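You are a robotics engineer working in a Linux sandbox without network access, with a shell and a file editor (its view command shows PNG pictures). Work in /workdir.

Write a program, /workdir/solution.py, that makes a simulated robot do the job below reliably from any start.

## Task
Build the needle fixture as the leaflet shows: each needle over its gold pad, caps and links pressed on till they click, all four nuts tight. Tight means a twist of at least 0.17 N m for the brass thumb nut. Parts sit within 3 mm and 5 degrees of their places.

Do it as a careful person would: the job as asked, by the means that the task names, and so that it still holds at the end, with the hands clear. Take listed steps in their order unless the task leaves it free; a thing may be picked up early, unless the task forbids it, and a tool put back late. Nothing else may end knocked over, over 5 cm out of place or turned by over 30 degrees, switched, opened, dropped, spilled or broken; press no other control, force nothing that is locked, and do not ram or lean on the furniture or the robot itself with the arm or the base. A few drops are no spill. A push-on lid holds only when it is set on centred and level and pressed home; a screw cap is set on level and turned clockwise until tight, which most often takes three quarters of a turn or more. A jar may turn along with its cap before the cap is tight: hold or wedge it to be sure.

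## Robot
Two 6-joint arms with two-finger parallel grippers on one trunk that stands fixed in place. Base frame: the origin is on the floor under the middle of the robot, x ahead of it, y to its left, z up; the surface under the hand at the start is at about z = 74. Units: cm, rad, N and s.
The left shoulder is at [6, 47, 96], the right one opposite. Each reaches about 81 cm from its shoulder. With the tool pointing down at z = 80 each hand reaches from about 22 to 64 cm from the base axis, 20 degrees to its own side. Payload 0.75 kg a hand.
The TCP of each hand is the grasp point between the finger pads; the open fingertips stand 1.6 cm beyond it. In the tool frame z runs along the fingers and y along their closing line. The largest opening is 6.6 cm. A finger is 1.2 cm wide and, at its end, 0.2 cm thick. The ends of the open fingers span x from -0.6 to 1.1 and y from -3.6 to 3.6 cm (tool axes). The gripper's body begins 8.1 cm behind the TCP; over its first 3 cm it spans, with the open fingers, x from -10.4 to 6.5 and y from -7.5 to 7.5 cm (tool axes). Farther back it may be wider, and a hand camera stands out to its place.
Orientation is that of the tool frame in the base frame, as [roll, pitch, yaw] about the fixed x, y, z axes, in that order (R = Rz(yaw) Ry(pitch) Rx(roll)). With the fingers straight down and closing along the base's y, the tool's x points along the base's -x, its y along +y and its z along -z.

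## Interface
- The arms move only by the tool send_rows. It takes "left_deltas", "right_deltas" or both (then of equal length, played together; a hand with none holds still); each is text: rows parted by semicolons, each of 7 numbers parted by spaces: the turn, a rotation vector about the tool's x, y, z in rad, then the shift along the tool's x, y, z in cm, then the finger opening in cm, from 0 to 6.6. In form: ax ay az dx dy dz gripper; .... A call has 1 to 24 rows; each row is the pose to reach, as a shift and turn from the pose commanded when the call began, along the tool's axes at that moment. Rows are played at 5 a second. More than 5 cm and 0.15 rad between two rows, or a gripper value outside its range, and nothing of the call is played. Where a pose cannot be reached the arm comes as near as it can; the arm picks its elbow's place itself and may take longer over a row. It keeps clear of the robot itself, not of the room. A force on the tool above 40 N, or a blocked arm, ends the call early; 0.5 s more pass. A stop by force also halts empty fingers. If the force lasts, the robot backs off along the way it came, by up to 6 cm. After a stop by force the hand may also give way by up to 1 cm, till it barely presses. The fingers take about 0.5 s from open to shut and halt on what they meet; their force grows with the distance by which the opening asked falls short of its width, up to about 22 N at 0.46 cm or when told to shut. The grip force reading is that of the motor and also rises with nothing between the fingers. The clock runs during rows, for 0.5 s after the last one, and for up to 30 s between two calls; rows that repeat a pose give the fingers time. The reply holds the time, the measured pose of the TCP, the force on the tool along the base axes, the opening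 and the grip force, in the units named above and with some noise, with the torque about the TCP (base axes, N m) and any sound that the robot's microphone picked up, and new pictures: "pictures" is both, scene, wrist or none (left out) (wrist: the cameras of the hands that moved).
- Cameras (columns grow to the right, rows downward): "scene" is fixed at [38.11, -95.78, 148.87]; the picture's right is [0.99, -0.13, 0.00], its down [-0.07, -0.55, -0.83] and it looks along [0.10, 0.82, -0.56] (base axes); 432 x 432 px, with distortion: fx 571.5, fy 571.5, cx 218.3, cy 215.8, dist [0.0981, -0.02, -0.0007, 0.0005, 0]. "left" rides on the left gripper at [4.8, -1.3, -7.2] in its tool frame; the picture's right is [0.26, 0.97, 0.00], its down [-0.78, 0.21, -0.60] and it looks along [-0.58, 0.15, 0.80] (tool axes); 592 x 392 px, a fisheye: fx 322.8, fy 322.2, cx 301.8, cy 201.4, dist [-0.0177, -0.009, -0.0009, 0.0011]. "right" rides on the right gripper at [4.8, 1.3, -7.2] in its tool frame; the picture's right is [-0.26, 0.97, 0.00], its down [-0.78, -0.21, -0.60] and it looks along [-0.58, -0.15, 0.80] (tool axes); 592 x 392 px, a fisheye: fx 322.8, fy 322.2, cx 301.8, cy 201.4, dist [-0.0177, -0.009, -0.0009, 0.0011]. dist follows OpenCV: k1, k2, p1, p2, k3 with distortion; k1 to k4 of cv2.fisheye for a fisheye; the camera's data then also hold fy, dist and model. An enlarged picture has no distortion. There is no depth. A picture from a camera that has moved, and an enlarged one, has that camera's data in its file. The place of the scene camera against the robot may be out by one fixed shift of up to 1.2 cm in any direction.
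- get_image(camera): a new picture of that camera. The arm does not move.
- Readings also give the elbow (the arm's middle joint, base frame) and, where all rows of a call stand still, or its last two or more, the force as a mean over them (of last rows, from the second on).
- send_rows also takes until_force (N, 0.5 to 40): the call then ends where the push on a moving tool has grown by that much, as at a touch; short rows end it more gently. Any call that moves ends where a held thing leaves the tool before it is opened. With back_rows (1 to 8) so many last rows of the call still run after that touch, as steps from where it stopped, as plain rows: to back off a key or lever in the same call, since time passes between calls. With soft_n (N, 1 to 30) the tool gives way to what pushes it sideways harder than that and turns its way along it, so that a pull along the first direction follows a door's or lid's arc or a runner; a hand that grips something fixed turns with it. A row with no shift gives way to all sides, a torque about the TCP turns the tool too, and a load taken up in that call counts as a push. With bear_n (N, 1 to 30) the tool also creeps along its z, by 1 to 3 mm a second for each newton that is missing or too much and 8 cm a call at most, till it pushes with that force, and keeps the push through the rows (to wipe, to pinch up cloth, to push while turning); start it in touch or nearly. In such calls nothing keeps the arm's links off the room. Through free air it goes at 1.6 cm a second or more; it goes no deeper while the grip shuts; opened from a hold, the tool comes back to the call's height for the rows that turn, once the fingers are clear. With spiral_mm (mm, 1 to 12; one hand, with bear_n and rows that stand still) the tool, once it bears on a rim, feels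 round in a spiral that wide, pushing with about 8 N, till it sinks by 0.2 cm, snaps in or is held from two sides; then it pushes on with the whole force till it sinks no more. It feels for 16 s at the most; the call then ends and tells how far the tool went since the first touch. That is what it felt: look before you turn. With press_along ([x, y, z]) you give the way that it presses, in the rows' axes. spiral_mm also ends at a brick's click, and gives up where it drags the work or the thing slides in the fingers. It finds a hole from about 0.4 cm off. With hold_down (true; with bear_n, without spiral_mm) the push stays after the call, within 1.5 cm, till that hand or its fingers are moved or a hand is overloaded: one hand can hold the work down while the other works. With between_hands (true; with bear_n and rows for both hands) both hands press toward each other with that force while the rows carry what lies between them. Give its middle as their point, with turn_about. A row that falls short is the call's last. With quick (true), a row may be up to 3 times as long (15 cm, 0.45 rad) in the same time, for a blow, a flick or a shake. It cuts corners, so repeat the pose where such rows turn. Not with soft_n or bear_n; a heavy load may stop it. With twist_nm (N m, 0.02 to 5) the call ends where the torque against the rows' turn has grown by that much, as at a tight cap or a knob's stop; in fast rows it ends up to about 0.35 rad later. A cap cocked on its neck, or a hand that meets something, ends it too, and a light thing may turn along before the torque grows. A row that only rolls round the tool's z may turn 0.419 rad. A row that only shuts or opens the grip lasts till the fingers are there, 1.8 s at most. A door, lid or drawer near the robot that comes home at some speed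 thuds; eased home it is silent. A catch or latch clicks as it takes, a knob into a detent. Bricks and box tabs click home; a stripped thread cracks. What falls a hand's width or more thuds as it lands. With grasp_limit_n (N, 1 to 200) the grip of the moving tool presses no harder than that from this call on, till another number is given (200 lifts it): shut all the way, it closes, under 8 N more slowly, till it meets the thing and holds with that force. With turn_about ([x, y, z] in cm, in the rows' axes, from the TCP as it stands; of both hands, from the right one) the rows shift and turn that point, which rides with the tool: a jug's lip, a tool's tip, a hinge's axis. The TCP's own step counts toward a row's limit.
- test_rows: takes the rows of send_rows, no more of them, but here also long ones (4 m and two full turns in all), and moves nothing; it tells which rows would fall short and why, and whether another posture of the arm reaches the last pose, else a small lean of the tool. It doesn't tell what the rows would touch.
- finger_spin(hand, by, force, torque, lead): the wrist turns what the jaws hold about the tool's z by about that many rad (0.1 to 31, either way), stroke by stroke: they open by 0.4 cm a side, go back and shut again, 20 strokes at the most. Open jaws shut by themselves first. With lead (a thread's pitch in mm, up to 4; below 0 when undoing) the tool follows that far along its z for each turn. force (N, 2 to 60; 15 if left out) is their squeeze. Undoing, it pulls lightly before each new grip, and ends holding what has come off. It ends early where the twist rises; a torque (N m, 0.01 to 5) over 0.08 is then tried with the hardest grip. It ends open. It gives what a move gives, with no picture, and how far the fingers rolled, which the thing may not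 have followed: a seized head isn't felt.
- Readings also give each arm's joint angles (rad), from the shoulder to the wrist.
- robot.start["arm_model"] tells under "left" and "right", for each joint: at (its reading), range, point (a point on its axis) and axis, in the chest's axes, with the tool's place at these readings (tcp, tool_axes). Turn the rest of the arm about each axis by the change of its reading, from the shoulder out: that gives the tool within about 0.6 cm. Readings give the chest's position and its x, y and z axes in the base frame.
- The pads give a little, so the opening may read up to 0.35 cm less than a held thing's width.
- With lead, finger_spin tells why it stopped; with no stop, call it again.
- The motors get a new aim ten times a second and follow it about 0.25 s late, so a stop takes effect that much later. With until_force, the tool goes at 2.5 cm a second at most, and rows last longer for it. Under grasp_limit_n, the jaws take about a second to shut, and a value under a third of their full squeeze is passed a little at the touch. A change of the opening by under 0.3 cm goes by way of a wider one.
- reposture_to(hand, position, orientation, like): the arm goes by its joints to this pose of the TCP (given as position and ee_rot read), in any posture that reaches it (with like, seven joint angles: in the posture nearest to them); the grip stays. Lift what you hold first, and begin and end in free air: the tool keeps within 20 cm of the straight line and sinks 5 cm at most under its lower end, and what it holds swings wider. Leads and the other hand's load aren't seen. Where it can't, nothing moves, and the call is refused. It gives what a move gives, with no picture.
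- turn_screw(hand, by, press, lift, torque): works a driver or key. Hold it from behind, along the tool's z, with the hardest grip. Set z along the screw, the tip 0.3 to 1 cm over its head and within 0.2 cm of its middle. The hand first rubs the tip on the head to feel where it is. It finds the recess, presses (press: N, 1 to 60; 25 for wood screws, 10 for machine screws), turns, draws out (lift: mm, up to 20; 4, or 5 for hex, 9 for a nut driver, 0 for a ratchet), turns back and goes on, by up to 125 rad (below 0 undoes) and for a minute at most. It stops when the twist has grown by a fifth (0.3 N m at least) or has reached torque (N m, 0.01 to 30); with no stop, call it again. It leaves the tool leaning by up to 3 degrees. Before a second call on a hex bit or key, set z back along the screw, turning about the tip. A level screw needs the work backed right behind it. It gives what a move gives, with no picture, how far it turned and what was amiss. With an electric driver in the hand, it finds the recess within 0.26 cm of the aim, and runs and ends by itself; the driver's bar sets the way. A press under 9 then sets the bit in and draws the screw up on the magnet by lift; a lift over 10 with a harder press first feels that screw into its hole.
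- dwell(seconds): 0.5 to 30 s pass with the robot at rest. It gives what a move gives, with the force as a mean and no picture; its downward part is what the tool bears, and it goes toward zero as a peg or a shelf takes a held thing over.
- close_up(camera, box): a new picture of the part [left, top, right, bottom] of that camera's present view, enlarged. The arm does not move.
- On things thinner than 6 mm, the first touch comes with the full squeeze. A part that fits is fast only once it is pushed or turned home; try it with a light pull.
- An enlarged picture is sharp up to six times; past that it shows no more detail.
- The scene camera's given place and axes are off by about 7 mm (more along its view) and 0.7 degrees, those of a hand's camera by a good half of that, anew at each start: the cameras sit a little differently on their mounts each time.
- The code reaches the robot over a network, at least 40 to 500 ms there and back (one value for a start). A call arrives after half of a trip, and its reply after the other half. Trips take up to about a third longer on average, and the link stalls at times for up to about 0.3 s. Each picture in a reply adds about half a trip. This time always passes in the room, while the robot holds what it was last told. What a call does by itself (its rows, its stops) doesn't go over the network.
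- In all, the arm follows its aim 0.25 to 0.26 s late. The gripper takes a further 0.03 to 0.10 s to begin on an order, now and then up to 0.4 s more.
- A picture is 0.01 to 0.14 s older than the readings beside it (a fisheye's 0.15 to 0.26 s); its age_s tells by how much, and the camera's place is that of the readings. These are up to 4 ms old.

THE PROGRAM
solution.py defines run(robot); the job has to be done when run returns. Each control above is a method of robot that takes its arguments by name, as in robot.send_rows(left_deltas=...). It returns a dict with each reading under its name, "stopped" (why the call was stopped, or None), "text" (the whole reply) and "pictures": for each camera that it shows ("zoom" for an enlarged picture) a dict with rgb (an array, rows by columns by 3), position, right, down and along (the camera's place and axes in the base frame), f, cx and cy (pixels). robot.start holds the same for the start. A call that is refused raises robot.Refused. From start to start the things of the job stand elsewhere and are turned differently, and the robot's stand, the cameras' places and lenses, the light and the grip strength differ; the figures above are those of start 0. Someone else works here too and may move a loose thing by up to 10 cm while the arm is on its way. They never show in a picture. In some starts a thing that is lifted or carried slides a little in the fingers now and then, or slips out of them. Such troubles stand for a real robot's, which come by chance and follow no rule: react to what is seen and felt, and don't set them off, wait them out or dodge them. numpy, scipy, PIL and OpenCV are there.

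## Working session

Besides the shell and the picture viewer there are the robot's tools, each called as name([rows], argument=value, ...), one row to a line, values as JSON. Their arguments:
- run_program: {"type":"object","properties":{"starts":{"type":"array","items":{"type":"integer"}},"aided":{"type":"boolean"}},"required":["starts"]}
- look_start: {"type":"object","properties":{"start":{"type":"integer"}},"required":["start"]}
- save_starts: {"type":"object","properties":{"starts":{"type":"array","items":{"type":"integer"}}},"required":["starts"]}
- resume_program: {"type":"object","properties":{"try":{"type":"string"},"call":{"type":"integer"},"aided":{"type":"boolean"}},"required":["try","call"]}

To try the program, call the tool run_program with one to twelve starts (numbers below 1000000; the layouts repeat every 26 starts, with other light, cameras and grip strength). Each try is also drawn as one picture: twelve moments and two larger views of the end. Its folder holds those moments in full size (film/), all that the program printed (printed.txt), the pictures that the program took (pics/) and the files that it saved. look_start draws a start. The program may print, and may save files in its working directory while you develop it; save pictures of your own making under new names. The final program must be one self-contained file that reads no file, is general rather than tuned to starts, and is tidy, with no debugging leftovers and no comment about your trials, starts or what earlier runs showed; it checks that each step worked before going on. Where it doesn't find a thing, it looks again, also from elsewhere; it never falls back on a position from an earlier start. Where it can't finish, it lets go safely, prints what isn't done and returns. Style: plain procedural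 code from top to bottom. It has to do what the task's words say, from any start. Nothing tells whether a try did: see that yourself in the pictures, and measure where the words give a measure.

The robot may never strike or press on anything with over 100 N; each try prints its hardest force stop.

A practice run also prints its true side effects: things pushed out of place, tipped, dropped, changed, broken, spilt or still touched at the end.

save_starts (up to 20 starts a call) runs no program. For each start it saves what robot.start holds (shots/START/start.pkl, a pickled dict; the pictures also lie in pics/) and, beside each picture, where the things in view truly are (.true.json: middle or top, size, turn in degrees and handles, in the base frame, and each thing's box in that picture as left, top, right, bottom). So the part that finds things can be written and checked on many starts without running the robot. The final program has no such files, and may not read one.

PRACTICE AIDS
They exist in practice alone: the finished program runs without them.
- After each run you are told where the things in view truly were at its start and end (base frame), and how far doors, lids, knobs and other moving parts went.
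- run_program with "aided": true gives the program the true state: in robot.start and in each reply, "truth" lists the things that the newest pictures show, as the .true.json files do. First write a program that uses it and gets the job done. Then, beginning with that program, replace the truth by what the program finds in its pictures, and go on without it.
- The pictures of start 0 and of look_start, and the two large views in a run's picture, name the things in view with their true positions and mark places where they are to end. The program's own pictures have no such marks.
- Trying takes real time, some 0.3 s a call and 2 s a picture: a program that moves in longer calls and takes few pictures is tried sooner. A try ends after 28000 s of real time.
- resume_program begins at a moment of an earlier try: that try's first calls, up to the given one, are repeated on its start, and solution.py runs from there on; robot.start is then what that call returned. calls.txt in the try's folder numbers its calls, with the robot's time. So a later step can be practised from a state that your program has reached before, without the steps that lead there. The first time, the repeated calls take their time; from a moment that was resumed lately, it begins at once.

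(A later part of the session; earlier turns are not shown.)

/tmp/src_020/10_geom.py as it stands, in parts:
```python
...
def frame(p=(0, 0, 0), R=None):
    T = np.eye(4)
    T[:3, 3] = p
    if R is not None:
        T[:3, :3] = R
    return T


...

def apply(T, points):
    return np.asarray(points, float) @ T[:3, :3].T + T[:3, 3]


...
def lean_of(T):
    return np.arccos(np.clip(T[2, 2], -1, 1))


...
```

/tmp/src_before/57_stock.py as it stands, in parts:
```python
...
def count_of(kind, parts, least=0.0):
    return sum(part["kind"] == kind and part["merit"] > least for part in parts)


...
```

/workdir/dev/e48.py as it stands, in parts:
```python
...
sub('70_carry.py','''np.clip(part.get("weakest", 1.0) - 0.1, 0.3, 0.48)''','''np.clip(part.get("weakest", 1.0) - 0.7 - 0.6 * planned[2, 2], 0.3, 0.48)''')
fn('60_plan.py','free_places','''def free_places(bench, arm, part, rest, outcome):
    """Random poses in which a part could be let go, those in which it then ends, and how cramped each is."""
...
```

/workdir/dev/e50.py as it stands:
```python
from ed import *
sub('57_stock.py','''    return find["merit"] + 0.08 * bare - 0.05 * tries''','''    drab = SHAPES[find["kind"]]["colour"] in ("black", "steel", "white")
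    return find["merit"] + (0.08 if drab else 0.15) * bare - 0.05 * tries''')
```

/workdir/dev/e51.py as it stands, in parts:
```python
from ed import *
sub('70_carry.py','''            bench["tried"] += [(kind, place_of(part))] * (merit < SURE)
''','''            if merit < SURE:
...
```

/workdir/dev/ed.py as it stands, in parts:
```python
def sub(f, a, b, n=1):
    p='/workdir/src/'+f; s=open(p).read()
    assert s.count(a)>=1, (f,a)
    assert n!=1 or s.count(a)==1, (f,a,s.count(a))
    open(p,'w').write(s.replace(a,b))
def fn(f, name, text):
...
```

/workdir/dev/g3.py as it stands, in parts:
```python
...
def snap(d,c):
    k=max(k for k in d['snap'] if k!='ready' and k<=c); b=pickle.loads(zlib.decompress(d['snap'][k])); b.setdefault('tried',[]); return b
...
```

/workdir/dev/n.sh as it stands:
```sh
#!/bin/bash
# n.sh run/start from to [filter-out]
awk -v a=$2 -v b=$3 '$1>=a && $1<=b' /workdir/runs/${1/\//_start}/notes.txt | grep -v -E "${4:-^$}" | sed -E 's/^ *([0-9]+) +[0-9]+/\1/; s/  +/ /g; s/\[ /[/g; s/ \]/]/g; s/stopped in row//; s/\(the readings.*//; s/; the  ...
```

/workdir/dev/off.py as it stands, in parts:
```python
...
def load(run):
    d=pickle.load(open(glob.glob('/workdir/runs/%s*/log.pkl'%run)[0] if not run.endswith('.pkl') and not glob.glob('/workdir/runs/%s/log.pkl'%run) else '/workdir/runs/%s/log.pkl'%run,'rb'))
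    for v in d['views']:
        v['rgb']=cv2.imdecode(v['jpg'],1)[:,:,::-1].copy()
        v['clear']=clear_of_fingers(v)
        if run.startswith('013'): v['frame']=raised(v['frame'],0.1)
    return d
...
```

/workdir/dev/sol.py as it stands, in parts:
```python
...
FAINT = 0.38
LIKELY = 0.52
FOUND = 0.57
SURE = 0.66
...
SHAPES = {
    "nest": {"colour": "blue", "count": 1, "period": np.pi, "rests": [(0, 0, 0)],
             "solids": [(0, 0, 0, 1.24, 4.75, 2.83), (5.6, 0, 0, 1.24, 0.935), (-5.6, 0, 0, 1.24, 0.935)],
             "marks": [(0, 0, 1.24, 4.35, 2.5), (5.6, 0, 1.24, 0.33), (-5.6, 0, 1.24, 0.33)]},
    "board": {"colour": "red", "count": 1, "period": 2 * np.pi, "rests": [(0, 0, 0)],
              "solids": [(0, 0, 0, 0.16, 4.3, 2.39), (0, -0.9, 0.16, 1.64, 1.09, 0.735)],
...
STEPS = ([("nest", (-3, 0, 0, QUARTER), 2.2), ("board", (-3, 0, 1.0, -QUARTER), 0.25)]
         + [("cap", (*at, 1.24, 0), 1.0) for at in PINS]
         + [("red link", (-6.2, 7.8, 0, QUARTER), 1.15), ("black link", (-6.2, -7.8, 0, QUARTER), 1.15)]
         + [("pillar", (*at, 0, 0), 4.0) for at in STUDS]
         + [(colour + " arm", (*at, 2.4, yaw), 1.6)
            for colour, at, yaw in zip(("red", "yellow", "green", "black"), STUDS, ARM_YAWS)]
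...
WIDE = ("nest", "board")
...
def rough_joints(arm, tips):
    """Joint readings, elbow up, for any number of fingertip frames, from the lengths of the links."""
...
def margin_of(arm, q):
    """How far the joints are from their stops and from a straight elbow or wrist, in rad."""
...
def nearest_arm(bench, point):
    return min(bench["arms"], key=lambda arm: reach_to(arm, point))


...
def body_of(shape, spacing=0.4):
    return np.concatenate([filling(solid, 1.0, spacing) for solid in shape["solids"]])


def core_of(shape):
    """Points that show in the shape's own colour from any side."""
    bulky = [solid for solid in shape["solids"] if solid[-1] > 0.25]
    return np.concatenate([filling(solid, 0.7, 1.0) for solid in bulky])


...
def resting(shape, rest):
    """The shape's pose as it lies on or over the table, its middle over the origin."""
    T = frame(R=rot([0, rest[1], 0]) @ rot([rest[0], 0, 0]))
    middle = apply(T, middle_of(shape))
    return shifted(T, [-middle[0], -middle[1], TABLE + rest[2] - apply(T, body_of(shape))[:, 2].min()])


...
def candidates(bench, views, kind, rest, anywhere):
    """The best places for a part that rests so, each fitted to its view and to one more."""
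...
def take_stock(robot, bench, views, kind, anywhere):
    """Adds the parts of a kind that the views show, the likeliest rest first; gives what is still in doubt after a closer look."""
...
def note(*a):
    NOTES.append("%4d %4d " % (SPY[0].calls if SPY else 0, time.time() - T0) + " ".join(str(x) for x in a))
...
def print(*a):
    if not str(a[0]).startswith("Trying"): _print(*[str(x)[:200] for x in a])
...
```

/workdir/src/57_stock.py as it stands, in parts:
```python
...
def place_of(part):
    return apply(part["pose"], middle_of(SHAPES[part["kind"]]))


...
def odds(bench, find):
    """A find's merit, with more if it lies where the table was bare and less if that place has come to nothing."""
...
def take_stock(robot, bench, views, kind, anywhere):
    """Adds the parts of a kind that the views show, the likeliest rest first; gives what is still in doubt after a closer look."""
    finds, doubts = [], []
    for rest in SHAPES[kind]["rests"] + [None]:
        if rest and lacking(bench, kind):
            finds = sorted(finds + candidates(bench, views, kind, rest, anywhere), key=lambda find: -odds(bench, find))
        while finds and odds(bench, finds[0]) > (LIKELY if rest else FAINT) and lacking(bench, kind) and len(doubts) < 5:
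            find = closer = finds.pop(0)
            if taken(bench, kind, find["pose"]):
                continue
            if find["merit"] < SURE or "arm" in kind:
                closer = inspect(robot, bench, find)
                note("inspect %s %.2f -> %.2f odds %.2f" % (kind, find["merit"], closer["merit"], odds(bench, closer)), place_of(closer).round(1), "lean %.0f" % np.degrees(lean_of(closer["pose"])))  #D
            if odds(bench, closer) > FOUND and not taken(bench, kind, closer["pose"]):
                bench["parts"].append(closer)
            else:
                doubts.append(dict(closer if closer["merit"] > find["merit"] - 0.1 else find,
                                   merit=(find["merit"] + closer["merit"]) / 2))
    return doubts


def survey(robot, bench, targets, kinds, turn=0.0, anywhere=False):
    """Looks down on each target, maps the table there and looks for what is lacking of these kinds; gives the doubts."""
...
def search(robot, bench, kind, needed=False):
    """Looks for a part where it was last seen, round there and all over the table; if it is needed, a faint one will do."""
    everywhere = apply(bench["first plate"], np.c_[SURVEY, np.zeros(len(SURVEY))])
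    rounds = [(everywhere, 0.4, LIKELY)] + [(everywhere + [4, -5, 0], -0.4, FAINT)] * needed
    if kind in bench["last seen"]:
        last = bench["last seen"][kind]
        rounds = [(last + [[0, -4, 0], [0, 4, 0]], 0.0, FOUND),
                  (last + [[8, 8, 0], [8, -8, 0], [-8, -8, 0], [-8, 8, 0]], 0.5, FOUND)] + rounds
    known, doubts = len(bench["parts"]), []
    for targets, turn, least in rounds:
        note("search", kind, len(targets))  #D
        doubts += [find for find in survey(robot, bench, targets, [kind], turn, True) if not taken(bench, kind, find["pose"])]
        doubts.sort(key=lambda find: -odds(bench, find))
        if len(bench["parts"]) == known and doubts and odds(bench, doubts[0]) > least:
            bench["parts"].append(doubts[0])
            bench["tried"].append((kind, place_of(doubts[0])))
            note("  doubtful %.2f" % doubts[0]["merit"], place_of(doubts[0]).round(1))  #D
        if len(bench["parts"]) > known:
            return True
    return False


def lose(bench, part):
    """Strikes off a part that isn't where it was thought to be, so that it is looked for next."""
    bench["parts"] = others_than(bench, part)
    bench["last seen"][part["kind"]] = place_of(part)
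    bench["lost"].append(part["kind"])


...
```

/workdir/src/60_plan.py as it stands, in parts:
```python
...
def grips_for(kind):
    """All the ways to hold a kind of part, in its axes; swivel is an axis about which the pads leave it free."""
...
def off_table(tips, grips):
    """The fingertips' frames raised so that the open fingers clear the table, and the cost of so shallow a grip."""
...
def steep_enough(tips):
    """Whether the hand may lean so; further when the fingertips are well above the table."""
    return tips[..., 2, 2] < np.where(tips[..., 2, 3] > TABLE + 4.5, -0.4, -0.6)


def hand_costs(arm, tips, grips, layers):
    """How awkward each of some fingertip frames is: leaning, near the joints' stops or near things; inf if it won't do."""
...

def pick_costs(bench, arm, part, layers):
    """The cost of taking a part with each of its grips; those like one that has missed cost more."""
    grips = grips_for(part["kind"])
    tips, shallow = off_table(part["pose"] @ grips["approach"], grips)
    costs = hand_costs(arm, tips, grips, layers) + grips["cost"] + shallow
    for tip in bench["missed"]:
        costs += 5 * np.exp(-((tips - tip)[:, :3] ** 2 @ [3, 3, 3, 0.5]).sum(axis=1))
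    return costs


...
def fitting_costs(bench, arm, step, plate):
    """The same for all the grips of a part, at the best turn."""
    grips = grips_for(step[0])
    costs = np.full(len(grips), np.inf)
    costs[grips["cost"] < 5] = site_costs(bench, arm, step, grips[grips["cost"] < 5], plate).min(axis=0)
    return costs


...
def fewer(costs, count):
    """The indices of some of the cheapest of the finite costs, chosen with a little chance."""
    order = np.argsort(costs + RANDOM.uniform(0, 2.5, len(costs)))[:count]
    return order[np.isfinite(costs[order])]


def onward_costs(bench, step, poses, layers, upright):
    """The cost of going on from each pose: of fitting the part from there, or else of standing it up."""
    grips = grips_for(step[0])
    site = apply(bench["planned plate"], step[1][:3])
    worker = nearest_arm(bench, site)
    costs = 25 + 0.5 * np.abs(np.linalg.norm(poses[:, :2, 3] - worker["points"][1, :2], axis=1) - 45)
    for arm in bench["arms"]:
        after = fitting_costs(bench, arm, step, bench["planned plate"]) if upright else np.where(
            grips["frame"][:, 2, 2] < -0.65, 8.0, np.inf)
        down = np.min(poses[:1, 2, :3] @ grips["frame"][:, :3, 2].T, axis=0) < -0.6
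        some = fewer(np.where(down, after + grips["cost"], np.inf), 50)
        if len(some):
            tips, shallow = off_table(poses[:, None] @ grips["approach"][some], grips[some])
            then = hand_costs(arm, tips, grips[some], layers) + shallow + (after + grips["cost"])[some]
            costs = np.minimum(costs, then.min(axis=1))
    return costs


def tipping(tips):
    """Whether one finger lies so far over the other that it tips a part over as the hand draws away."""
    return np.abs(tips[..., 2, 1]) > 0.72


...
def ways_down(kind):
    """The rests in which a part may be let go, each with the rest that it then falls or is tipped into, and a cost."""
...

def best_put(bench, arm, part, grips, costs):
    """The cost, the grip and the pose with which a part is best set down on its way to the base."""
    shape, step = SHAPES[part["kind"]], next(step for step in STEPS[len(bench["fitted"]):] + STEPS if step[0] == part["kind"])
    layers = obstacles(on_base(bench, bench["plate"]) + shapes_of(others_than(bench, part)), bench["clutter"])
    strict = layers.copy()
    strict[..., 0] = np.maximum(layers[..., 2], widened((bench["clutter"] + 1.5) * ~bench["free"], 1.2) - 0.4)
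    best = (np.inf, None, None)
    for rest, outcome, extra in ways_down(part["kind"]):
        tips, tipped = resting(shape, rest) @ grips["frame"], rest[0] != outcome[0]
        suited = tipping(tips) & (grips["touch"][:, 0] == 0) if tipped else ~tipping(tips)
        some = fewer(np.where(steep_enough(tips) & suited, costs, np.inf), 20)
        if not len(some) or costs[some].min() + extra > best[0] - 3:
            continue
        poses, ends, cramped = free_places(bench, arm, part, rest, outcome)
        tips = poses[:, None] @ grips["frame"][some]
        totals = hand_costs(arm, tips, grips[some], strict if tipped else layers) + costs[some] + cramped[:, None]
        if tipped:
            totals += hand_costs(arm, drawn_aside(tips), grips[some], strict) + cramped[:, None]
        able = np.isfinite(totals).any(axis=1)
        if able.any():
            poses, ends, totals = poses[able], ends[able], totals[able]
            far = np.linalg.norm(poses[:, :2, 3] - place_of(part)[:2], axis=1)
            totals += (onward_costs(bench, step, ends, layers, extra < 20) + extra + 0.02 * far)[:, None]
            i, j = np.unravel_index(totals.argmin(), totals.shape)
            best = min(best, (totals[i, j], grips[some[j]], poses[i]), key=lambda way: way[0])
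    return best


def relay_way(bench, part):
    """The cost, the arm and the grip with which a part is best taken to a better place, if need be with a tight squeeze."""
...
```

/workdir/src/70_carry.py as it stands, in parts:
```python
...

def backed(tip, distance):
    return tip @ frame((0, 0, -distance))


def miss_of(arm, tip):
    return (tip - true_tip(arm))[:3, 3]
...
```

```bash
cd /workdir/dev; cat > e52.py <<'E'
from ed import *
fn('57_stock.py','lacking','''def count_of(bench, kind):
    return sum(part["kind"] == kind for part in bench["parts"] + bench["fitted"])


def lacking(bench, kind):
    return count_of(bench, kind) < SHAPES[kind]["count"]
''')
fn('57_stock.py','taken','''def rivals(bench, kind, pose):
    """The known parts that fill the room of one at pose, or are where an arm's ring would be; some lie on others."""
    core, found = apply(pose, core_of(SHAPES[kind])), []
    for part in bench["parts"] + [dict(part, pose=bench["plate"] @ part["goal"]) for part in bench["fitted"]]:
        other, T = part["kind"], part["pose"]
        if ("arm" in kind and other in WIDE) or ("arm" in other and kind in WIDE) or (kind, other) == ("board", "nest"):
            continue
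        if (("arm" in kind and np.linalg.norm((T - pose)[:2, 3]) < 1.2)
                or (cKDTree(apply(T, body_of(SHAPES[other]))).query(core)[0] < 0.4).mean() > 0.4):
            found.append(part)
    return found


def taken(bench, kind, pose, merit=1.0):
    """Whether the room at pose is taken; a doubtful part yields to a clearly better find of another kind."""
    return any(part["kind"] == kind or part.get("merit", 1.0) > min(SURE, merit - 0.12)
               for part in rivals(bench, kind, pose))


def add_part(bench, find):
    for part in rivals(bench, find["kind"], find["pose"]):
        note("  displaces", part["kind"])  #D
        lose(bench, part)
    bench["parts"].append(find)
''')
sub('57_stock.py','''        while finds and odds(bench, finds[0]) > (LIKELY if rest else FAINT) and lacking(bench, kind) and len(doubts) < 5:
''','''        least = FAINT if rest is None else LIKELY if "arm" in kind else SURE
        while finds and odds(bench, finds[0]) > least and lacking(bench, kind) and len(doubts) < 5:
''')
sub('57_stock.py','''            if odds(bench, closer) > FOUND and not taken(bench, kind, closer["pose"]):
                bench["parts"].append(closer)
''','''            if odds(bench, closer) > FOUND and not taken(bench, kind, closer["pose"], closer["merit"]):
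                add_part(bench, closer)
''')
sub('57_stock.py','''    known, doubts = len(bench["parts"]), []
    for targets, turn, least in rounds:
        note("search", kind, len(targets))  #D
        doubts += [find for find in survey(robot, bench, targets, [kind], turn, True) if not taken(bench, kind, find["pose"])]
        doubts.sort(key=lambda find: -odds(bench, find))
        if len(bench["parts"]) == known and doubts and odds(bench, doubts[0]) > least:
            bench["parts"].append(doubts[0])
            bench["tried"].append((kind, place_of(doubts[0])))
            note("  doubtful %.2f" % doubts[0]["merit"], place_of(doubts[0]).round(1))  #D
        if len(bench["parts"]) > known:
            return True
    return False
''','''    known, doubts = count_of(bench, kind), []
    for targets, turn, least in rounds:
        if count_of(bench, kind) > known or not lacking(bench, kind):
            break
        note("search", kind, len(targets))  #D
        doubts += survey(robot, bench, targets, [kind], turn, True)
        doubts = [find for find in doubts if not taken(bench, kind, find["pose"], find["merit"])]
        best = max(doubts, key=lambda find: odds(bench, find), default=None)
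        if count_of(bench, kind) == known and best and odds(bench, best) > least:
            add_part(bench, best)
            bench["tried"].append((kind, place_of(best)))
            note("  doubtful %.2f" % best["merit"], place_of(best).round(1))  #D
    return count_of(bench, kind) > known
''')
fn('60_plan.py','pick_costs','''def taking_costs(arm, poses, grips, layers):
    """The cost of gripping a part at each pose with each grip, coming from along the fingers, and the fingertips' frames."""
    tips, shallow = off_table(poses @ grips["approach"], grips)
    costs = hand_costs(arm, tips, grips, layers) + grips["cost"] + shallow
    able = np.isfinite(costs)
    costs[able] += np.where(margin_of(arm, rough_joints(arm, backed(tips[able], 8.0))) > -0.22, 0, np.inf)
    return costs, tips


def pick_costs(bench, arm, part, layers):
    """The cost of taking a part with each of its grips; those like one that has missed cost more."""
    costs, tips = taking_costs(arm, part["pose"], grips_for(part["kind"]), layers)
    for tip in bench["missed"]:
        costs += 5 * np.exp(-((tips - tip)[:, :3] ** 2 @ [3, 3, 3, 0.5]).sum(axis=1))
    return costs
''')
fn('60_plan.py','onward_costs','''def onward_costs(bench, step, poses, layers, upright):
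    """The cost of going on from each pose: of fitting the part from there, or else of standing it up."""
    kind, goal, _ = step
    grips, worker = grips_for(kind), nearest_arm(bench, apply(bench["planned plate"], goal[:3]))
    costs = 25 + 0.5 * np.abs(np.linalg.norm(poses[:, :2, 3] - worker["points"][1, :2], axis=1) - 45)
    rights = [suited(kind, rest, outcome, grips) for rest, outcome, extra in ways_down(kind) if extra < 20]
    down = grips["frame"][:, :3, 2] @ poses[0, 2, :3] < -0.6
    for arm in bench["arms"]:
        if upright:
            after = fitting_costs(bench, arm, step, bench["planned plate"])
        else:
            after = np.where(np.any(rights, axis=0), 8.0, np.inf)
        some = fewer(np.where(down, after + grips["cost"], np.inf), 50)
        if len(some):
            then = taking_costs(arm, poses[:, None], grips[some], layers)[0] + after[some]
            costs = np.minimum(costs, then.min(axis=1))
    return costs
''')
sub('60_plan.py','''def best_put(''','''def suited(kind, rest, outcome, grips):
    """Which grips let the hand hold a part in a rest, and tip it over from there if and only if that is meant."""
    tips = resting(SHAPES[kind], rest) @ grips["frame"]
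    if rest[0] != outcome[0]:
        return steep_enough(tips) & tipping(tips) & (grips["touch"][:, 0] == 0)
    return steep_enough(tips) & ~tipping(tips)


def best_put(''')
sub('60_plan.py','''        tips, tipped = resting(shape, rest) @ grips["frame"], rest[0] != outcome[0]
        suited = tipping(tips) & (grips["touch"][:, 0] == 0) if tipped else ~tipping(tips)
        some = fewer(np.where(steep_enough(tips) & suited, costs, np.inf), 20)
''','''        tipped, some = rest[0] != outcome[0], fewer(np.where(suited(kind, rest, outcome, grips), costs, np.inf), 20)
''')
sub('60_plan.py','''    shape, step = SHAPES[part["kind"]], next(step for step in STEPS[len(bench["fitted"]):] + STEPS if step[0] == part["kind"])
''','''    kind = part["kind"]
    step = next(step for step in STEPS[len(bench["fitted"]):] + STEPS if step[0] == kind)
''')
sub('60_plan.py','''    for rest, outcome, extra in ways_down(part["kind"]):
''','''    for rest, outcome, extra in ways_down(kind):
''')
sub('70_carry.py','''def backed(tip, distance):
    return tip @ frame((0, 0, -distance))


''','')
sub('10_geom.py','''def apply(''','''def backed(T, distance):
    return T @ frame((0, 0, -distance))


def apply(''')
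E
python3 e52.py && ./build.sh; cat g5.py; cat > g9.py <<'E'
from g3 import *
for run,kind,calls in (('030_start96','green arm',(738,760,784,851,966)),('030_start25','yellow arm',(827,849,904,934,959,1004))):
    d=load(run)
    for c in calls:
        b=snap(d,c); b['missed']=[]
        p=[p for p in b['parts'] if p['kind']==kind][0]; t=time.time(); out=[]
        for hop in range(4):
            cost,arm,grip=relay_way(b,p)
            if grip is None: out.append('none'); break
            r=best_put(b,arm,p,np.array([grip]),np.zeros(1)); pose=r[2]
            out.append('%s %.0f gc %.0f -> %s lean %.0f'%(arm['side'][0],cost,grip['cost'],pose[:2,3].round(0),np.degrees(lean_of(pose))))
            if lean_of(pose)<1.4: break
            p['pose']=pose
        print(run,c,'lean %.0f'%0,out,'%.0fs'%(time.time()-t))
E
python3 g9.py
```

```text
2657 solution.py
from g3 import *
for run,c0,c1,kind in (('026_start42',364,378,'red link'),('026_start42',624,643,'red link'),('026_start42',889,898,'red link'),('026_start58',227,240,'board'),('026_start38',364,375,'red link')):
    d=load(run); b=snap(d,c0); b['parts']=[p for p in b['parts'] if p['kind']!=kind]
    vs=[v for v in d['views'] if 'target' in v and c0<=v['call']<=c1][:2]
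    print(run,c0,len(vs))
    for rest in SHAPES[kind]['rests']:
        fs=sorted(candidates(b,vs,kind,rest,True),key=lambda f:-f['merit'])[:2]
        print('  ',np.round(rest,1),[(round(f['merit'],2),round(odds(b,f),2),place_of(f).round(1).tolist(),taken(b,kind,f['pose'])) for f in fs])
        if fs and rest==SHAPES[kind]['rests'][-1]:
            iv=[v for v in d['views'] if v['tag']=='inspect' and c0<=v['call']<=c1+40][:2]
            if iv:
                f=examine(b,iv,kind,fs[0]['pose'],1); pose=f['pose']; sh=SHAPES[kind]; cuts=cuts_around(iv,sh,pose,1.6,30)
                print('     close',round(f['merit'],2),[rate([c],sh,pose).round(2) for c in cuts],[round(running_on(c['layers'],*traced(c,run_on(sh,pose,edges_from(sh,pose,c['frame'][:3,3])))),2) for c in cuts])
030_start96 738 lean 0 ['r 103 gc 5 -> [ 51. -17.] lean 180', 'r 33 gc 7 -> [ 51. -17.] lean 74'] 6s
030_start96 760 lean 0 ['r 102 gc 5 -> [ 53. -18.] lean 180', 'r 31 gc 7 -> [ 53. -21.] lean 74'] 3s
030_start96 784 lean 0 ['r 103 gc 5 -> [ 54. -20.] lean 180', 'r 32 gc 7 -> [ 49. -23.] lean 74'] 3s
030_start96 851 lean 0 ['r 103 gc 5 -> [ 53. -19.] lean 180', 'r 31 gc 7 -> [ 50. -20.] lean 74'] 3s
030_start96 966 lean 0 ['r 103 gc 5 -> [ 54. -19.] lean 180', 'r 32 gc 7 -> [ 50. -20.] lean 74'] 3s
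030_start25 827 lean 0 ['r 105 gc 5 -> [39. -2.] lean 180', 'l 33 gc 7 -> [39. -3.] lean 74'] 6s
030_start25 849 lean 0 ['r 29 gc 13 -> [53. -3.] lean 40'] 2s
030_start25 904 lean 0 ['l 51 gc 26 -> [49. -2.] lean 74'] 2s
030_start25 934 lean 0 ['r 103 gc 5 -> [48. -2.] lean 180', 'l 34 gc 7 -> [39. -3.] lean 74'] 4s
030_start25 959 lean 0 ['r 104 gc 5 -> [35.  6.] lean 180', 'l 34 gc 7 -> [47.  2.] lean 74'] 4s
030_start25 1004 lean 0 ['r 42 gc 14 -> [47.  1.] lean 74'] 2s
```

```bash
cd /workdir/dev; cat > g10.py <<'E'
from g3 import *
d=load('030_start83'); b=snap(d,340); kind='pillar'
vs=[v for v in d['views'] if 'target' in v and 340<=v['call']<=352][:2]
print([ (p['kind'],place_of(p).round(0).tolist()) for p in b['parts'] if p['kind'] in('pillar','cap')])
for rest in SHAPES[kind]['rests']:
    fs=sorted(candidates(b,vs,kind,rest,True),key=lambda f:-f['merit'])[:3]
    print('  ',np.round(rest,1),[(round(f['merit'],2),round(odds(b,f),2),place_of(f).round(1).tolist(),taken(b,kind,f['pose'])) for f in fs])
b=snap(d,393); kind='cap'; sol.inspect=lambda r,b,p:p
vs=[v for v in d['views'] if 'target' in v and 393<=v['call']<=403][:2]
print(b['lost']); take_stock(None,b,vs,'cap',True); print(b['lost'],[ (p['kind'],place_of(p).round(0).tolist(),p.get('merit')) for p in b['parts'] if p['kind'] in('pillar','cap')])
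E
python3 g10.py; W=170 ./n.sh 030/21 170 400 "settle|sink|dots|blotch|in hand|at grip" | head -70;  W=170 ./n.sh 030/21 575 625 "dots|blotch"
```

```text
[('pillar', [59.0, -18.0, 75.0]), ('cap', [50.0, -27.0, 75.0]), ('cap', [38.0, -28.0, 75.0]), ('pillar', [42.0, -28.0, 75.0]), ('pillar', [46.0, -30.0, 75.0])]
   [0 0 0] [(np.float64(0.42), np.float64(0.5), [32.0, -30.0, 75.2], False), (np.float64(0.4), np.float64(0.48), [44.1, -29.8, 75.2], False), (np.float64(0.31), np.float64(0.39), [41.0, -28.4, 75.2], False)]
   [0.  1.6 0. ] [(np.float64(0.35), np.float64(0.43), [29.5, -29.5, 74.8], False), (np.float64(0.32), np.float64(0.4), [45.7, -29.5, 74.8], True), (np.float64(0.31), np.float64(0.39), [32.6, -29.7, 74.8], False)]
['cap']
['cap', 'pillar'] [('pillar', [59.0, -18.0, 75.0], np.float64(0.8442437171962082)), ('pillar', [42.0, -28.0, 75.0], None), ('pillar', [46.0, -30.0, 75.0], None), ('cap', [32.0, -30.0, 75.0], np.float64(0.7316584741667188))]
174 inspect black arm 0.36 -> 0.27 odds 0.31 [47.4 -7. 74.4] lean 111
174 direct nest 4.9
174 take nest right [37.2 4.6 74.6] lean 17 x -2.4 w 5.66 span 5.66 cost 0.6
177 seen #86 0.86 [0.1 -0.1 -0.] [0. 0. -0.]
181 TROUBLE the fingers didn't get hold of the nest 
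181 direct nest 5.0
181 take nest right [37.3 4.5 74.6] lean 17 x -2.4 w 5.66 span 5.66 cost 0.6
184 seen #87 0.15 [-1.31 2.05 0.] [0. 0. -0.4]
184 TROUBLE the nest doesn't lie as it did 
184 search nest 2
193 direct nest 5.6
193 take nest right [41.7 5.9 74.6] lean 17 x -2.4 w 5.66 span 5.66 cost 0.6
198 seen #92 0.83 [0.11 -0.08 0.] [-0. 0. -0.1]
202 shut 5.66 of 5.66
209 off [0.13 0.03 2.82]
216 off [-0.02 -0.15 2.65]
220 off [0.02 -0.1 2.56]
228 check #97 0.72 [0.01 -0.05 0.] [-0. -0. 0.2] truth [-3. 0. 0.6]
228 FITTED nest True
228 direct board 2.3
228 take board right [39.8 -15.7 74.8] lean 26 x 0.0 w 1.47 span 1.47 cost 0.0
230 seen #98 0.77 [-0.05 0.03 -0.] [0. 0. -0.]
234 shut 1.43 of 1.47
242 off [0.16 -0.03 0.77]
246 off [0.15 -0.01 0.76]
253 off [0.24 0.04 0.66]
257 off [0.09 -0.06 0.7]
259 wiggled [-0.02 0.14 -0.03] w 1.43 F [-4. -3. -2.] Mz -0.07 
264 check #104 0.92 [0.04 0.05 -0.01] [-0. -0. 0.] truth [-2.9 0. 1.8]
264 FITTED board True
264 drag plan 9.8 right 20 [39.8 -11.6] -19 ['cap', 'pillar', 'nut', 'nut', 'nut']
264 relay cost 0.7
264 take cap right [42.6 -6.3 74.9] lean 0 x 0.0 w 1.57 span 1.57 cost 0.0
266 seen #105 0.74 [0.07 -0. -0.01] [0. 0. 0.]
270 shut 1.49 of 1.57
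271 put cap [54.8 -22.2 74.] lean 0 cost 0.7
274 down [0.03 0.01 0.03]
276 drag plan 8.8 right 20 [39.8 -11.6] -19 ['pillar', 'nut', 'nut', 'nut']
276 relay cost 0.9
276 take nut right [32.4 -14. 74.9] lean 0 x 0.0 w 2.38 span 2.38 cost 0.0
278 seen #107 0.83 [0.09 0.05 0.] [0. -0. -0.]
282 shut 2.24 of 2.38
283 put nut [44.8 -27.8 74.] lean 0 cost 0.9
286 down [-0.01 -0.05 0.04]
288 drag plan 7.8 right 20 [39.8 -11.6] -19 ['pillar', 'nut', 'nut']
288 relay cost 0.6
288 take nut right [47.6 -19.8 74.9] lean 0 x 0.0 w 2.38 span 2.38 cost 0.0
291 seen #109 0.82 [0.07 -0.04 -0.] [0. 0. 0.]
295 shut 2.27 of 2.38
296 put nut [48.8 -25.8 74.] lean 0 cost 0.6
299 down [0.06 0.09 0.02]
301 drag plan 6.8 right 20 [39.8 -11.6] -19 ['pillar', 'nut']
301 relay cost 1.0
301 take nut right [34.5 -7.3 74.9] lean 0 x 0.0 w 2.38 span 2.38 cost 0.0
303 seen #111 0.80 [0.05 -0.04 -0.] [-0. -0. -0.]
307 shut 2.32 of 2.38
308 put nut [45. -39.5 74.] lean 0 cost 1.9
311 down [-0.04 -0.02 -0.02]
313 drag plan 5.8 right 20 [39.8 -11.6] -19 ['pillar']
313 relay cost 1.3
313 take pillar right [43.1 -23.4 75.2] lean 0 x 0.0 w 1.58 span 1.58 cost 0.0
315 seen #113 0.80 [0.07 -0.01 0.] [-0. -0. 0.]
319 shut 1.39 of 1.58
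320 put pillar [53. -27.5 74.] lean 0 cost 1.1
324 down [-0.07 0.03 0.03]
326 drag plan 4.8 right 20 [39.8 -11.6] -19 []
326 pull 20 cost 0.8 lean 9 along 0.96
331 shut 1.09 of 1.10
335 TROUBLE  22 (right hand): the held thing left the tool
339 plate score 0.83
576 settle [-0.02 -0.06 -0.02]
577 settle [-0.08 0.05 -0.09]
578 in hand #158 [0.69 0.66 0.66 0.56] w 1.42 [0.27 0.05 -0.27 0. 0.3 -0.]
578 off [0.19 -0.06 4.53]
579 sink to 3.40 [0.22 0.05 4.23] w 1.42 F [-7. -5. 9.] Mz -0.05 
580 wiggled [0.38 0.21 4.21] w 1.42 F [6. 4. 7.] Mz 0.08 
582 in hand #159 [0.57 0.61 0.58 0.48] w 1.42 [0.27 0.04 -0.26 0. 0.3 -0.]
584 settle [0.08 0.11 0.08]
585 settle [-0.12 -0. -0.03]
587 settle [0.06 0.13 -0.06]
588 settle [0.11 -0.02 0.07]
589 in hand #160 [0.62 0.57 0.58 0.53] w 1.42 [0.27 0.04 -0.26 0. 0.3 -0.]
589 off [-0.05 0.05 4.42]
590 sink to 3.40 [0.21 0.21 4.19] w 1.42 F [-9. -7. 10.] Mz -0.08 
591 wiggled [0.42 0.39 4.18] w 1.42 F [4. 4. 3.] Mz -0.06 
593 in hand #161 [0.69 0.65 0.66 0.55] w 1.42 [0.27 0.04 -0.26 0. 0.3 -0.]
595 settle [-0.11 -0.05 0.01]
596 settle [-0.03 0.02 -0.06]
597 in hand #162 [0.65 0.61 0.64 0.54] w 1.42 [0.27 0.04 -0.26 0. 0.3 -0.]
597 off [0.11 -0.02 4.53]
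598 sink to 3.40 [0.16 0.08 4.17] w 1.42 F [-6. -4. 10.] Mz 0.05 
599 wiggled [0.39 0.25 4.18] w 1.42 F [7. 5. 5.] Mz 0.05 
600 TROUBLE the pillar won't go in 
601 put pillar [49. -16.8 74.] lean 0 cost 0.9
603 in hand #163 [0.6 0.55 0.55 0.43] w 1.42 [0.29 0.02 -0.26 0. 0.3 -0.]
604 down [-0.03 0.08 -0.19]
606 direct pillar 0.7
606 take pillar right [49. -16.8 75.2] lean 0 x 0.0 w 1.58 span 1.58 cost 0.0
608 seen #164 0.80 [0.09 0.03 -0.] [-0. -0. 0.]
611 at grip [-0.02 0.01 0.]
612 shut 1.52 of 1.58
615 in hand #165 [0.7 0.63 0.6 0.6] w 1.52 [0.02 0.02 -0.01 0. -0.1 -0.]
617 settle [0.03 0.04 -0.02]
618 settle [-0. 0. -0.02]
619 in hand #166 [0.67 0.64 0.64 0.54] w 1.52 [0.02 0.01 -0.01 0. -0.1 -0.]
619 off [0.02 -0.06 4.45]
620 sink to 3.40 [0.03 0.01 3.34] w 1.52 F [0. -1. -0.] Mz -0.03 
621 sink to 2.70 [0.04 0.05 2.69] w 1.52 F [-2. -3. 1.] Mz 0.00 
622 sink to -0.05 [-0.02 0.06 -0.07] w 1.51 F [-5. -5. 0.] Mz 0.00 
```

```bash
cd /workdir; dev/build.sh final; awk 'length>120' solution.py | wc -l; awk 'length>130' solution.py | wc -l; cat > dev/lint.py <<'E'
import ast,sys
src=open('/workdir/solution.py').read(); tree=ast.parse(src)
names={n.id for n in ast.walk(tree) if isinstance(n,ast.Name) and isinstance(n.ctx,ast.Load)}
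for n in tree.body:
    if isinstance(n,ast.FunctionDef):
        if n.name not in names and n.name!='run': print('unused function',n.name)
        st={x.id for x in ast.walk(n) if isinstance(x,ast.Name) and isinstance(x.ctx,ast.Store)}|{a.arg for a in n.args.args}
        ld={x.id for x in ast.walk(n) if isinstance(x,ast.Name) and isinstance(x.ctx,ast.Load)}
        for v in st-ld-{'_'}: print('unused',n.name,v)
    elif isinstance(n,ast.Assign):
        for t in n.targets:
            if isinstance(t,ast.Name) and t.id not in names: print('unused const',t.id)
    elif isinstance(n,(ast.Import,ast.ImportFrom)):
        for a in n.names:
            if (a.asname or a.name) not in names: print('unused import',a.name)
import builtins
defined={n.id for n in ast.walk(tree) if isinstance(n,ast.Name) and isinstance(n.ctx,ast.Store)}|{n.name for n in ast.walk(tree) if isinstance(n,(ast.FunctionDef,ast.ExceptHandler))}|{a.arg for n in ast.walk(tree) if isinstance(n,ast.arguments) for a in n.args+([n.kwarg] if n.kwarg else [])+([n.vararg] if n.vararg else [])}|{a.asname or a.name for n in tree.body if isinstance(n,(ast.Import,ast.ImportFrom)) for a in n.names}|set(dir(builtins))
print('undefined',names-defined)
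import re,collections
keys=collections.Counter(re.findall(r'"([a-z_ ]+)"',src)); print([k for k,v in keys.items() if v==1])
E
python3 dev/lint.py; cat src/30_camera.py src/40_calibrate.py
```

```text
2525 solution.py
39
3
unused function wrap
unused relay cost
unused fit_next cost
undefined set()
[' link', 'arm_model', 'chest position', 'axis', 'tcp', 'tool_axes', 'point', 'down', 'along', 'position', '_position', '_ee_rot', '_joint angles', '_grip_width', 'snap', 'click', ' ', '_deltas', 'none', 'fisheye', 'zoom', 'ij', 'r', 'target', 'the fingers were stopped', 'torque', 'the base is not to be found', 'force']


# ---------------------------------------------------------------- pictures

def project(view, points):
    """Pixels of points given in the frame in which view["frame"] is the camera."""
    T = view["frame"]
    X = (np.atleast_2d(points) - T[:3, 3]) @ T[:3, :3]
    if view.get("model") == "fisheye":
        radius = np.hypot(X[:, 0], X[:, 1]) + 1e-9
        angle = np.arctan2(radius, X[:, 2])
        bent = np.polyval(np.r_[view["dist"][::-1], 1], np.minimum(angle, 1.3) ** 2) * angle
        plane = X[:, :2] * (bent / radius)[:, None]
    else:
        plane = X[:, :2] / np.maximum(X[:, 2:], 1e-3)
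    return plane * [view["f"], view.get("fy", view["f"])] + [view["cx"], view["cy"]]


def seen_from(view, T):
    return dict(view, frame=T)


def inside(view, pixels, border=4):
    height, width = view["rgb"].shape[:2]
    return (pixels.min(axis=-1) > border) & (pixels[..., 0] < width - border) & (pixels[..., 1] < height - border)


def sample(image, pixels):
    pixels = np.clip(pixels, -1e4, 1e4).astype(np.float32)
    return cv2.remap(image, pixels[..., 0], pixels[..., 1], cv2.INTER_LINEAR, borderMode=cv2.BORDER_REPLICATE)


def look(robot, arm, points=None, least=50):
    """A picture from the hand's camera, enlarged to hold the given points."""
    if points is None:
        picture = robot.get_image(camera=arm["side"])["pictures"][arm["side"]]
    else:
        pixels = project(dict(arm["lens"], frame=true_camera(arm, arm["q"])), points)
        size = np.array(arm["size"])
        pixels = np.clip(pixels, 0, size)
        half = np.clip(np.ptp(pixels, axis=0).max() / 2, least, size.min() / 2 - 1)
        middle = np.clip((pixels.min(axis=0) + pixels.max(axis=0)) / 2, half, size - half)
        box = np.r_[middle - half, middle + half].round().astype(int).tolist()
        picture = robot.close_up(camera=arm["side"], box=box)["pictures"]["zoom"]
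    read = picture_frame(picture)
    if len(arm["mounts"]) < 8:
        arm["mounts"].append(inv(forward(arm, arm["q"])[0]) @ read)
        arm["mount"] = frame(np.median([T[:3, 3] for T in arm["mounts"]], axis=0),
                             squared_up(sum(T[:3, :3] for T in arm["mounts"])))
    arm["q"] = read_joints(arm, read @ inv(arm["mount"]), arm["q"])
    return new_view(picture, arm, true_camera(arm, arm["q"]))


def new_view(picture, arm, camera):
    view = {key: picture[key] for key in ("rgb", "f", "fy", "cx", "cy", "dist", "model") if key in picture}
    view.update(read=picture_frame(picture), q=arm["q"], frame=camera, tip=arm["tip"], width=arm["width"])
    view["clear"] = clear_of_fingers(view)
    return view


def finger_points(points, side, width):
    return np.array(points) * [1, side, 1] + [0, side * width / 2, 0]


def clear_of_fingers(view):
    """For each pixel, the angle to the nearest finger or border of the picture."""
    mask = np.zeros(view["rgb"].shape[:2], np.uint8)
    own = seen_from(view, inv(view["tip"]))
    for side in (-1, 1):
        for hull in FINGER_HULLS:
            corners = finger_points(hull, side, view["width"])
            cloud = corners[:, None] + np.linspace(0, 1, 6)[:, None, None, None] * (corners - corners[:, None])
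            pixels = np.clip(project(own, cloud.reshape(-1, 3)), -4000, 4000)
            cv2.fillConvexPoly(mask, cv2.convexHull(pixels.astype(np.int32)), 1)
    mask[[0, -1]] = mask[:, [0, -1]] = 1
    return cv2.distanceTransform(1 - mask, cv2.DIST_L2, 3) / view["f"]


def shown(view, pixels, margin=0.012):
    return sample(view["clear"], pixels if pixels.ndim == 3 else pixels[None]).reshape(pixels.shape[:-1]) > margin


def softened(view, blur):
    return cv2.GaussianBlur(view["rgb"].astype(np.float32), (0, 0), blur)


def cut_out(view, centre, radius, scale):
    """The view turned to centre and cut to radius around it, at scale pixels a cm."""
    eye = view["frame"][:3, 3]
    distance = np.linalg.norm(centre - eye)
    along = (centre - eye) / distance
    down = np.cross(along, view["frame"][:3, 0])
    down /= np.linalg.norm(down)
    half = int(radius * scale)
    cut = {"frame": frame(eye, np.c_[np.cross(down, along), down, along]), "f": scale * distance, "cx": half, "cy": half}
    v, u = np.mgrid[-half:half + 1, -half:half + 1] / scale
    pixels = project(view, apply(cut["frame"], np.c_[u.ravel(), v.ravel(), np.full(u.size, distance)]))
    pixels = pixels.reshape(u.shape + (2,))
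    shrink = np.linalg.norm(pixels[half, half + 1] - pixels[half, half])
    cut["rgb"] = sample(softened(view, 0.3 + 0.4 * shrink), pixels)
    cut["clear"] = sample(view["clear"], pixels)
    cut["clear"][[0, -1]] = cut["clear"][:, [0, -1]] = 0
    return dict(cut, smooth=softened(cut, 0.7), least=view.get("least", 0.8))


def from_above(view, low, high, z, scale):
    """The picture laid on the level plane at z; rows run along x and columns along y."""
    x, y = np.meshgrid(np.arange(low[0], high[0], 1 / scale), np.arange(low[1], high[1], 1 / scale), indexing="ij")
    pixels = project(view, np.c_[x.ravel(), y.ravel(), np.full(x.size, z)]).reshape(x.shape + (2,))
    return sample(view["rgb"], pixels), pixels


def line(a, b, spacing=0.15, trim=0.06):
    """Points along an edge, each with its direction."""
    a, b = np.array(a, float), np.array(b, float)
    length = np.linalg.norm(b - a)
    t = np.linspace(trim / length, 1 - trim / length, max(2, int(length / spacing)))[:, None]
    return np.c_[a + (b - a) * t, np.tile((b - a) / length, (len(t), 1))]


def find_edges(view, edges, reach):
    """For each model point, the best edge in the picture within reach pixels across it."""
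    pixels = project(view, edges[:, :3])
    along = project(view, edges[:, :3] + 0.01 * edges[:, 3:]) - pixels
    along /= np.linalg.norm(along, axis=1, keepdims=True) + 1e-12
    across = np.c_[-along[:, 1], along[:, 0]]
    offsets = np.arange(-reach - 2, reach + 2.1, 0.5)
    spots = pixels[:, None] + offsets[:, None] * across[:, None]
    profile = sum(sample(view["smooth"], spots + k * along[:, None]) for k in (-1.5, 0, 1.5)) / 3
    slope = np.linalg.norm(profile[:, 4:] - profile[:, :-4], axis=2) / np.sqrt(40 + profile[:, 2:-2].mean(axis=2))
    offsets, middle = offsets[3:-3], slope[:, 1:-1]
    peak = (middle >= slope[:, 2:]) & (middle > slope[:, :-2])
    best = (np.sqrt(middle) * peak * np.exp(-0.5 * (offsets / reach) ** 2)).argmax(axis=1)
    rows = np.arange(len(best))
    before, top, after = slope[rows, best], slope[rows, best + 1], slope[rows, best + 2]
    offset = offsets[best] + 0.25 * (after - before) / (2 * top - before - after + 1e-6) * peak[rows, best]
    found = peak[rows, best] & (top > EDGE_SLOPE) & inside(view, pixels)
    return pixels + offset[:, None] * across, across, found


# ---------------------------------------------------------------- the base as a measure

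def find_dots(view, scale=30):
    """Bright dots on the blue plate, for a view whose frame is given in the base's axes."""
    low, high = -PLATE_HALF - 1.5, PLATE_HALF + 1.5
    image, pixels = from_above(view, low, high, 0, scale)
    light = image[..., 0] * np.float32(0.6) + image[..., 1] * np.float32(0.4)
    blob = cv2.GaussianBlur(light, (0, 0), 1.5) - cv2.GaussianBlur(light, (0, 0), 3.5)
    light = cv2.GaussianBlur(light, (0, 0), 1.2)
    ring = cv2.circle(np.zeros((13, 13), np.uint8), (6, 6), 6, 1, 1)
    ground = cv2.medianBlur(image, 15).astype(int)
    dot = ((blob == cv2.dilate(blob, np.ones((5, 5)))) & (blob > 2) & (light - cv2.dilate(light, ring) > 6)
           & (ground[..., 2] > ground[..., 0] + 15) & inside(view, pixels))
    i, j = np.nonzero(dot[1:-1, 1:-1])
    i, j = i + 1, j + 1
    di = (blob[i + 1, j] - blob[i - 1, j]) / (4 * blob[i, j] - 2 * blob[i + 1, j] - 2 * blob[i - 1, j] + 1e-6)
    dj = (blob[i, j + 1] - blob[i, j - 1]) / (4 * blob[i, j] - 2 * blob[i, j + 1] - 2 * blob[i, j - 1] + 1e-6)
    points = np.c_[low[0] + (i + di) / scale, low[1] + (j + dj) / scale, np.zeros(len(i))]
    return points, project(view, points)


def match_dots(points, slack, turns, scales):
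    """The pairs of seen and printed dots that most agree on one shift."""
    best = (np.zeros(0, int), np.zeros(0, int))
    middle = points.mean(axis=0)
    for turn in turns:
        for scale in scales:
            shifts = (DOTS[None] - (scale * (points - middle) @ rot_z(turn).T + middle)[:, None])[..., :2]
            i, j = np.nonzero(np.abs(shifts).max(axis=2) < slack)
            if len(i) <= len(best[0]):
                continue
            tree = cKDTree(shifts[i, j])
            agree = tree.query_ball_point(tree.data[tree.query_ball_point(tree.data, 0.13, return_length=True).argmax()], 0.16)
            if len(agree) > len(best[0]):
                best = (i[agree], j[agree])
    return best


def sight_plate(view, plate, rough=False):
    """The camera's frame in the base's axes, measured from the dots, with its information; or None."""
    prior = T = inv(plate) @ view["frame"]
    spread = np.repeat([2.0, 0.08] if rough else [0.5, 0.01], 3)
    points, pixels = find_dots(seen_from(view, T))
    if len(points) < 6:
        return None
    if rough:
        i, j = match_dots(points, 3.0, np.radians(np.arange(-9, 9.1, 1.5)), (0.92, 0.96, 1.0, 1.04, 1.08))
    else:
        i, j = match_dots(points, 0.7, np.radians([0, -1, 1]), (1.0,))
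    for tolerance in (0.3, 0.2, 0.12, 0.08) if rough else (0.15, 0.08):
        if len(i) < 6:
            return None

        def miss(x):
            moved = T @ step_frame(x)
            error = project(seen_from(view, moved), DOTS[j]) - pixels[i]
            return error.ravel() / 0.3, frame_step(inv(prior) @ moved) / spread

        x, information = solve(miss, np.zeros(6), 30 * tolerance, rounds=5)
        T = T @ step_frame(x)
        points, pixels = find_dots(seen_from(view, T)) if rough else (points, pixels)
        if not len(points):
            return None
        gaps = np.linalg.norm(project(seen_from(view, T), DOTS)[None] - pixels[:, None], axis=2)
        size = view["f"] / np.linalg.norm(points - T[:3, 3], axis=1)
        i = np.nonzero(gaps.min(axis=1) < tolerance * size)[0]
        j = gaps.argmin(axis=1)[i]
    if len(i) < (18 if rough else 7):
        return None
    return {"frame": T, "information": information, "count": len(i), "read": view["read"], "q": view["q"]}


def refit(bench, arm, move_plate):
    """Fits the arm's errors, and the base's place if asked, to all the arm's sights of the base."""
    plate = bench["plate"]
    sights = arm["sights"][:12] + arm["sights"][12:][-12:]
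    joints = [read_joints(arm, s["read"] @ inv(arm["mount"]), s["q"]) for s in sights]
    weights = [np.linalg.cholesky(inv(inv(s["information"]) + np.diag(ARM_NOISE ** 2))).T for s in sights]
    count = len(ERROR_SPREAD)

    def placed(x):
        return plate @ flat_frame(x[count], x[count + 1], 0, x[count + 2])

    def miss(x):
        parts = []
        for sight, q, weight in zip(sights, joints, weights):
            where = placed(x) if sight["plate"] is plate else sight["plate"]
            parts.append(weight @ frame_step(inv(where @ sight["frame"]) @ true_camera(arm, q, x[:count])))
        return np.concatenate(parts), np.r_[x[:count] / ERROR_SPREAD, x[count:] / (3.0 if move_plate else 1e-4)]

    x, _ = solve(miss, np.r_[arm["errors"], 0, 0, 0], 8.0, rounds=4 if len(sights) < 5 else 2)
    arm["errors"] = x[:count]
    plate[:] = placed(x)
    arm["reach"] = upright_reach(arm, plate[:3, 3])


def find_plate(views, guess):
    """The base's rough frame: the place near guess, and the turn, at which a plate covers the most deep blue."""
    low, high, scale = np.array([22, -45]), np.array([78, 45]), 2
    blue = 0
    for view in views:
        image, pixels = from_above(view, low, high, PLATE_TOP, scale)
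        r, g, b = image.astype(int).transpose(2, 0, 1)
        depth = np.clip((b - r) / 100, 0, 1) * np.clip((b - r) / (b + 20) / 0.45, 0, 1)
        grey = image.min(axis=2) > 0.75 * image.max(axis=2)
        blue = blue + shown(view, pixels) * np.select([(b > 1.35 * r + 10) & (b > 1.12 * g), grey], [depth, -0.4], 0.15)
    blue = np.clip(blue, -0.4, 2).astype(np.float32)
    distance = np.linalg.norm(np.stack(np.indices(blue.shape), axis=2) / scale + low - guess[:2], axis=2)
    best = (0.15, None)
    for yaw in np.radians(np.arange(-88, 90, 4)):
        x, y = np.mgrid[-30:31, -30:31] / scale
        local = np.abs(np.stack([x, y], axis=2) @ rot_z(yaw)[:2, :2])
        within = (local < PLATE_HALF).all(axis=2)
        rim = (local < PLATE_HALF + 1.5).all(axis=2) & ~within
        kernel = ((within * 1.0 - rim) / within.sum()).astype(np.float32)
        score = cv2.filter2D(blue, -1, kernel, borderType=cv2.BORDER_CONSTANT) - 0.02 * np.maximum(0, distance - 20)
        if score.max() > best[0]:
            i, j = np.unravel_index(score.argmax(), score.shape)
            best = (score.max(), flat_frame(low[0] + i / scale, low[1] + j / scale, PLATE_TOP, yaw))
    note("plate score %.2f" % best[0])  #D
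    return best[1]


def plate_corners(plate, extra=0.0, z=0.0):
    x, y = PLATE_HALF + extra
    return apply(plate, [[x, y, z], [-x, y, z], [-x, -y, z], [x, -y, z]])


# ---------------------------------------------------------------- the fingers as a measure

def measure_fingers(arm, view):
    """Finds the fingertips' frame against the camera from the outline of the open fingers."""
    view = dict(view, smooth=softened(view, 0.8))
    edges = []
    for side in (-1, 1):
        near, far, outer, back, front = finger_points(FINGER_OUTLINE, side, view["width"])
        edges += [line(near, far, 0.06), line(outer, (outer + back) / 2, 0.08), line(far, front, 0.12)]
    edges = np.concatenate(edges)
    nominal = inv(frame(TIP_IN_TOOL)) @ arm["mount"]
    dark = cv2.GaussianBlur(np.log(view["smooth"].mean(axis=2) + 10), (0, 0), 3.0)
    centres = np.array([finger_points([[0, 0.3, -1.0]], np.sign(e[1]), view["width"])[0] for e in edges])

    def contrast(shift):
        own = seen_from(view, shifted(nominal, shift))
        pixels = project(own, edges[:, :3])
        along = project(own, edges[:, :3] + 0.01 * edges[:, 3:]) - pixels
        across = along[:, ::-1] * [-1, 1] / np.linalg.norm(along, axis=1, keepdims=True)
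        across *= np.sign(((pixels - project(own, centres)) * across).sum(axis=1))[:, None]
        sides = sample(dark, np.array([pixels + 5 * across, pixels - 5 * across]))
        return np.clip(sides[0] - sides[1], -0.7, 0.7).mean()

    grid = np.mgrid[-1.2:1.3:0.2, -1.0:1.1:0.2, -1.5:1.6:0.25].reshape(3, -1).T
    T = shifted(nominal, max(grid, key=contrast))
    for reach in (14, 8, 4, 2):
        pixels, across, found = find_edges(seen_from(view, T), edges, reach)

        def miss(x):
            moved = step_frame(x) @ T
            error = ((project(seen_from(view, moved), edges[found, :3]) - pixels[found]) * across[found]).sum(axis=1)
            off = np.r_[moved[:3, 3] - nominal[:3, 3], rot_vector(moved[:3, :3] @ nominal[:3, :3].T)]
            return error, off / np.repeat([0.6, 0.005], 3)

        x, _ = solve(miss, np.zeros(6), reach / 4)
        share = (np.abs(miss(x)[0]) < 1.0).sum() / len(edges)
        T = step_frame(x) @ T
    if share > 0.6:
        arm["tip"] = inv(T)
    return share > 0.6
```

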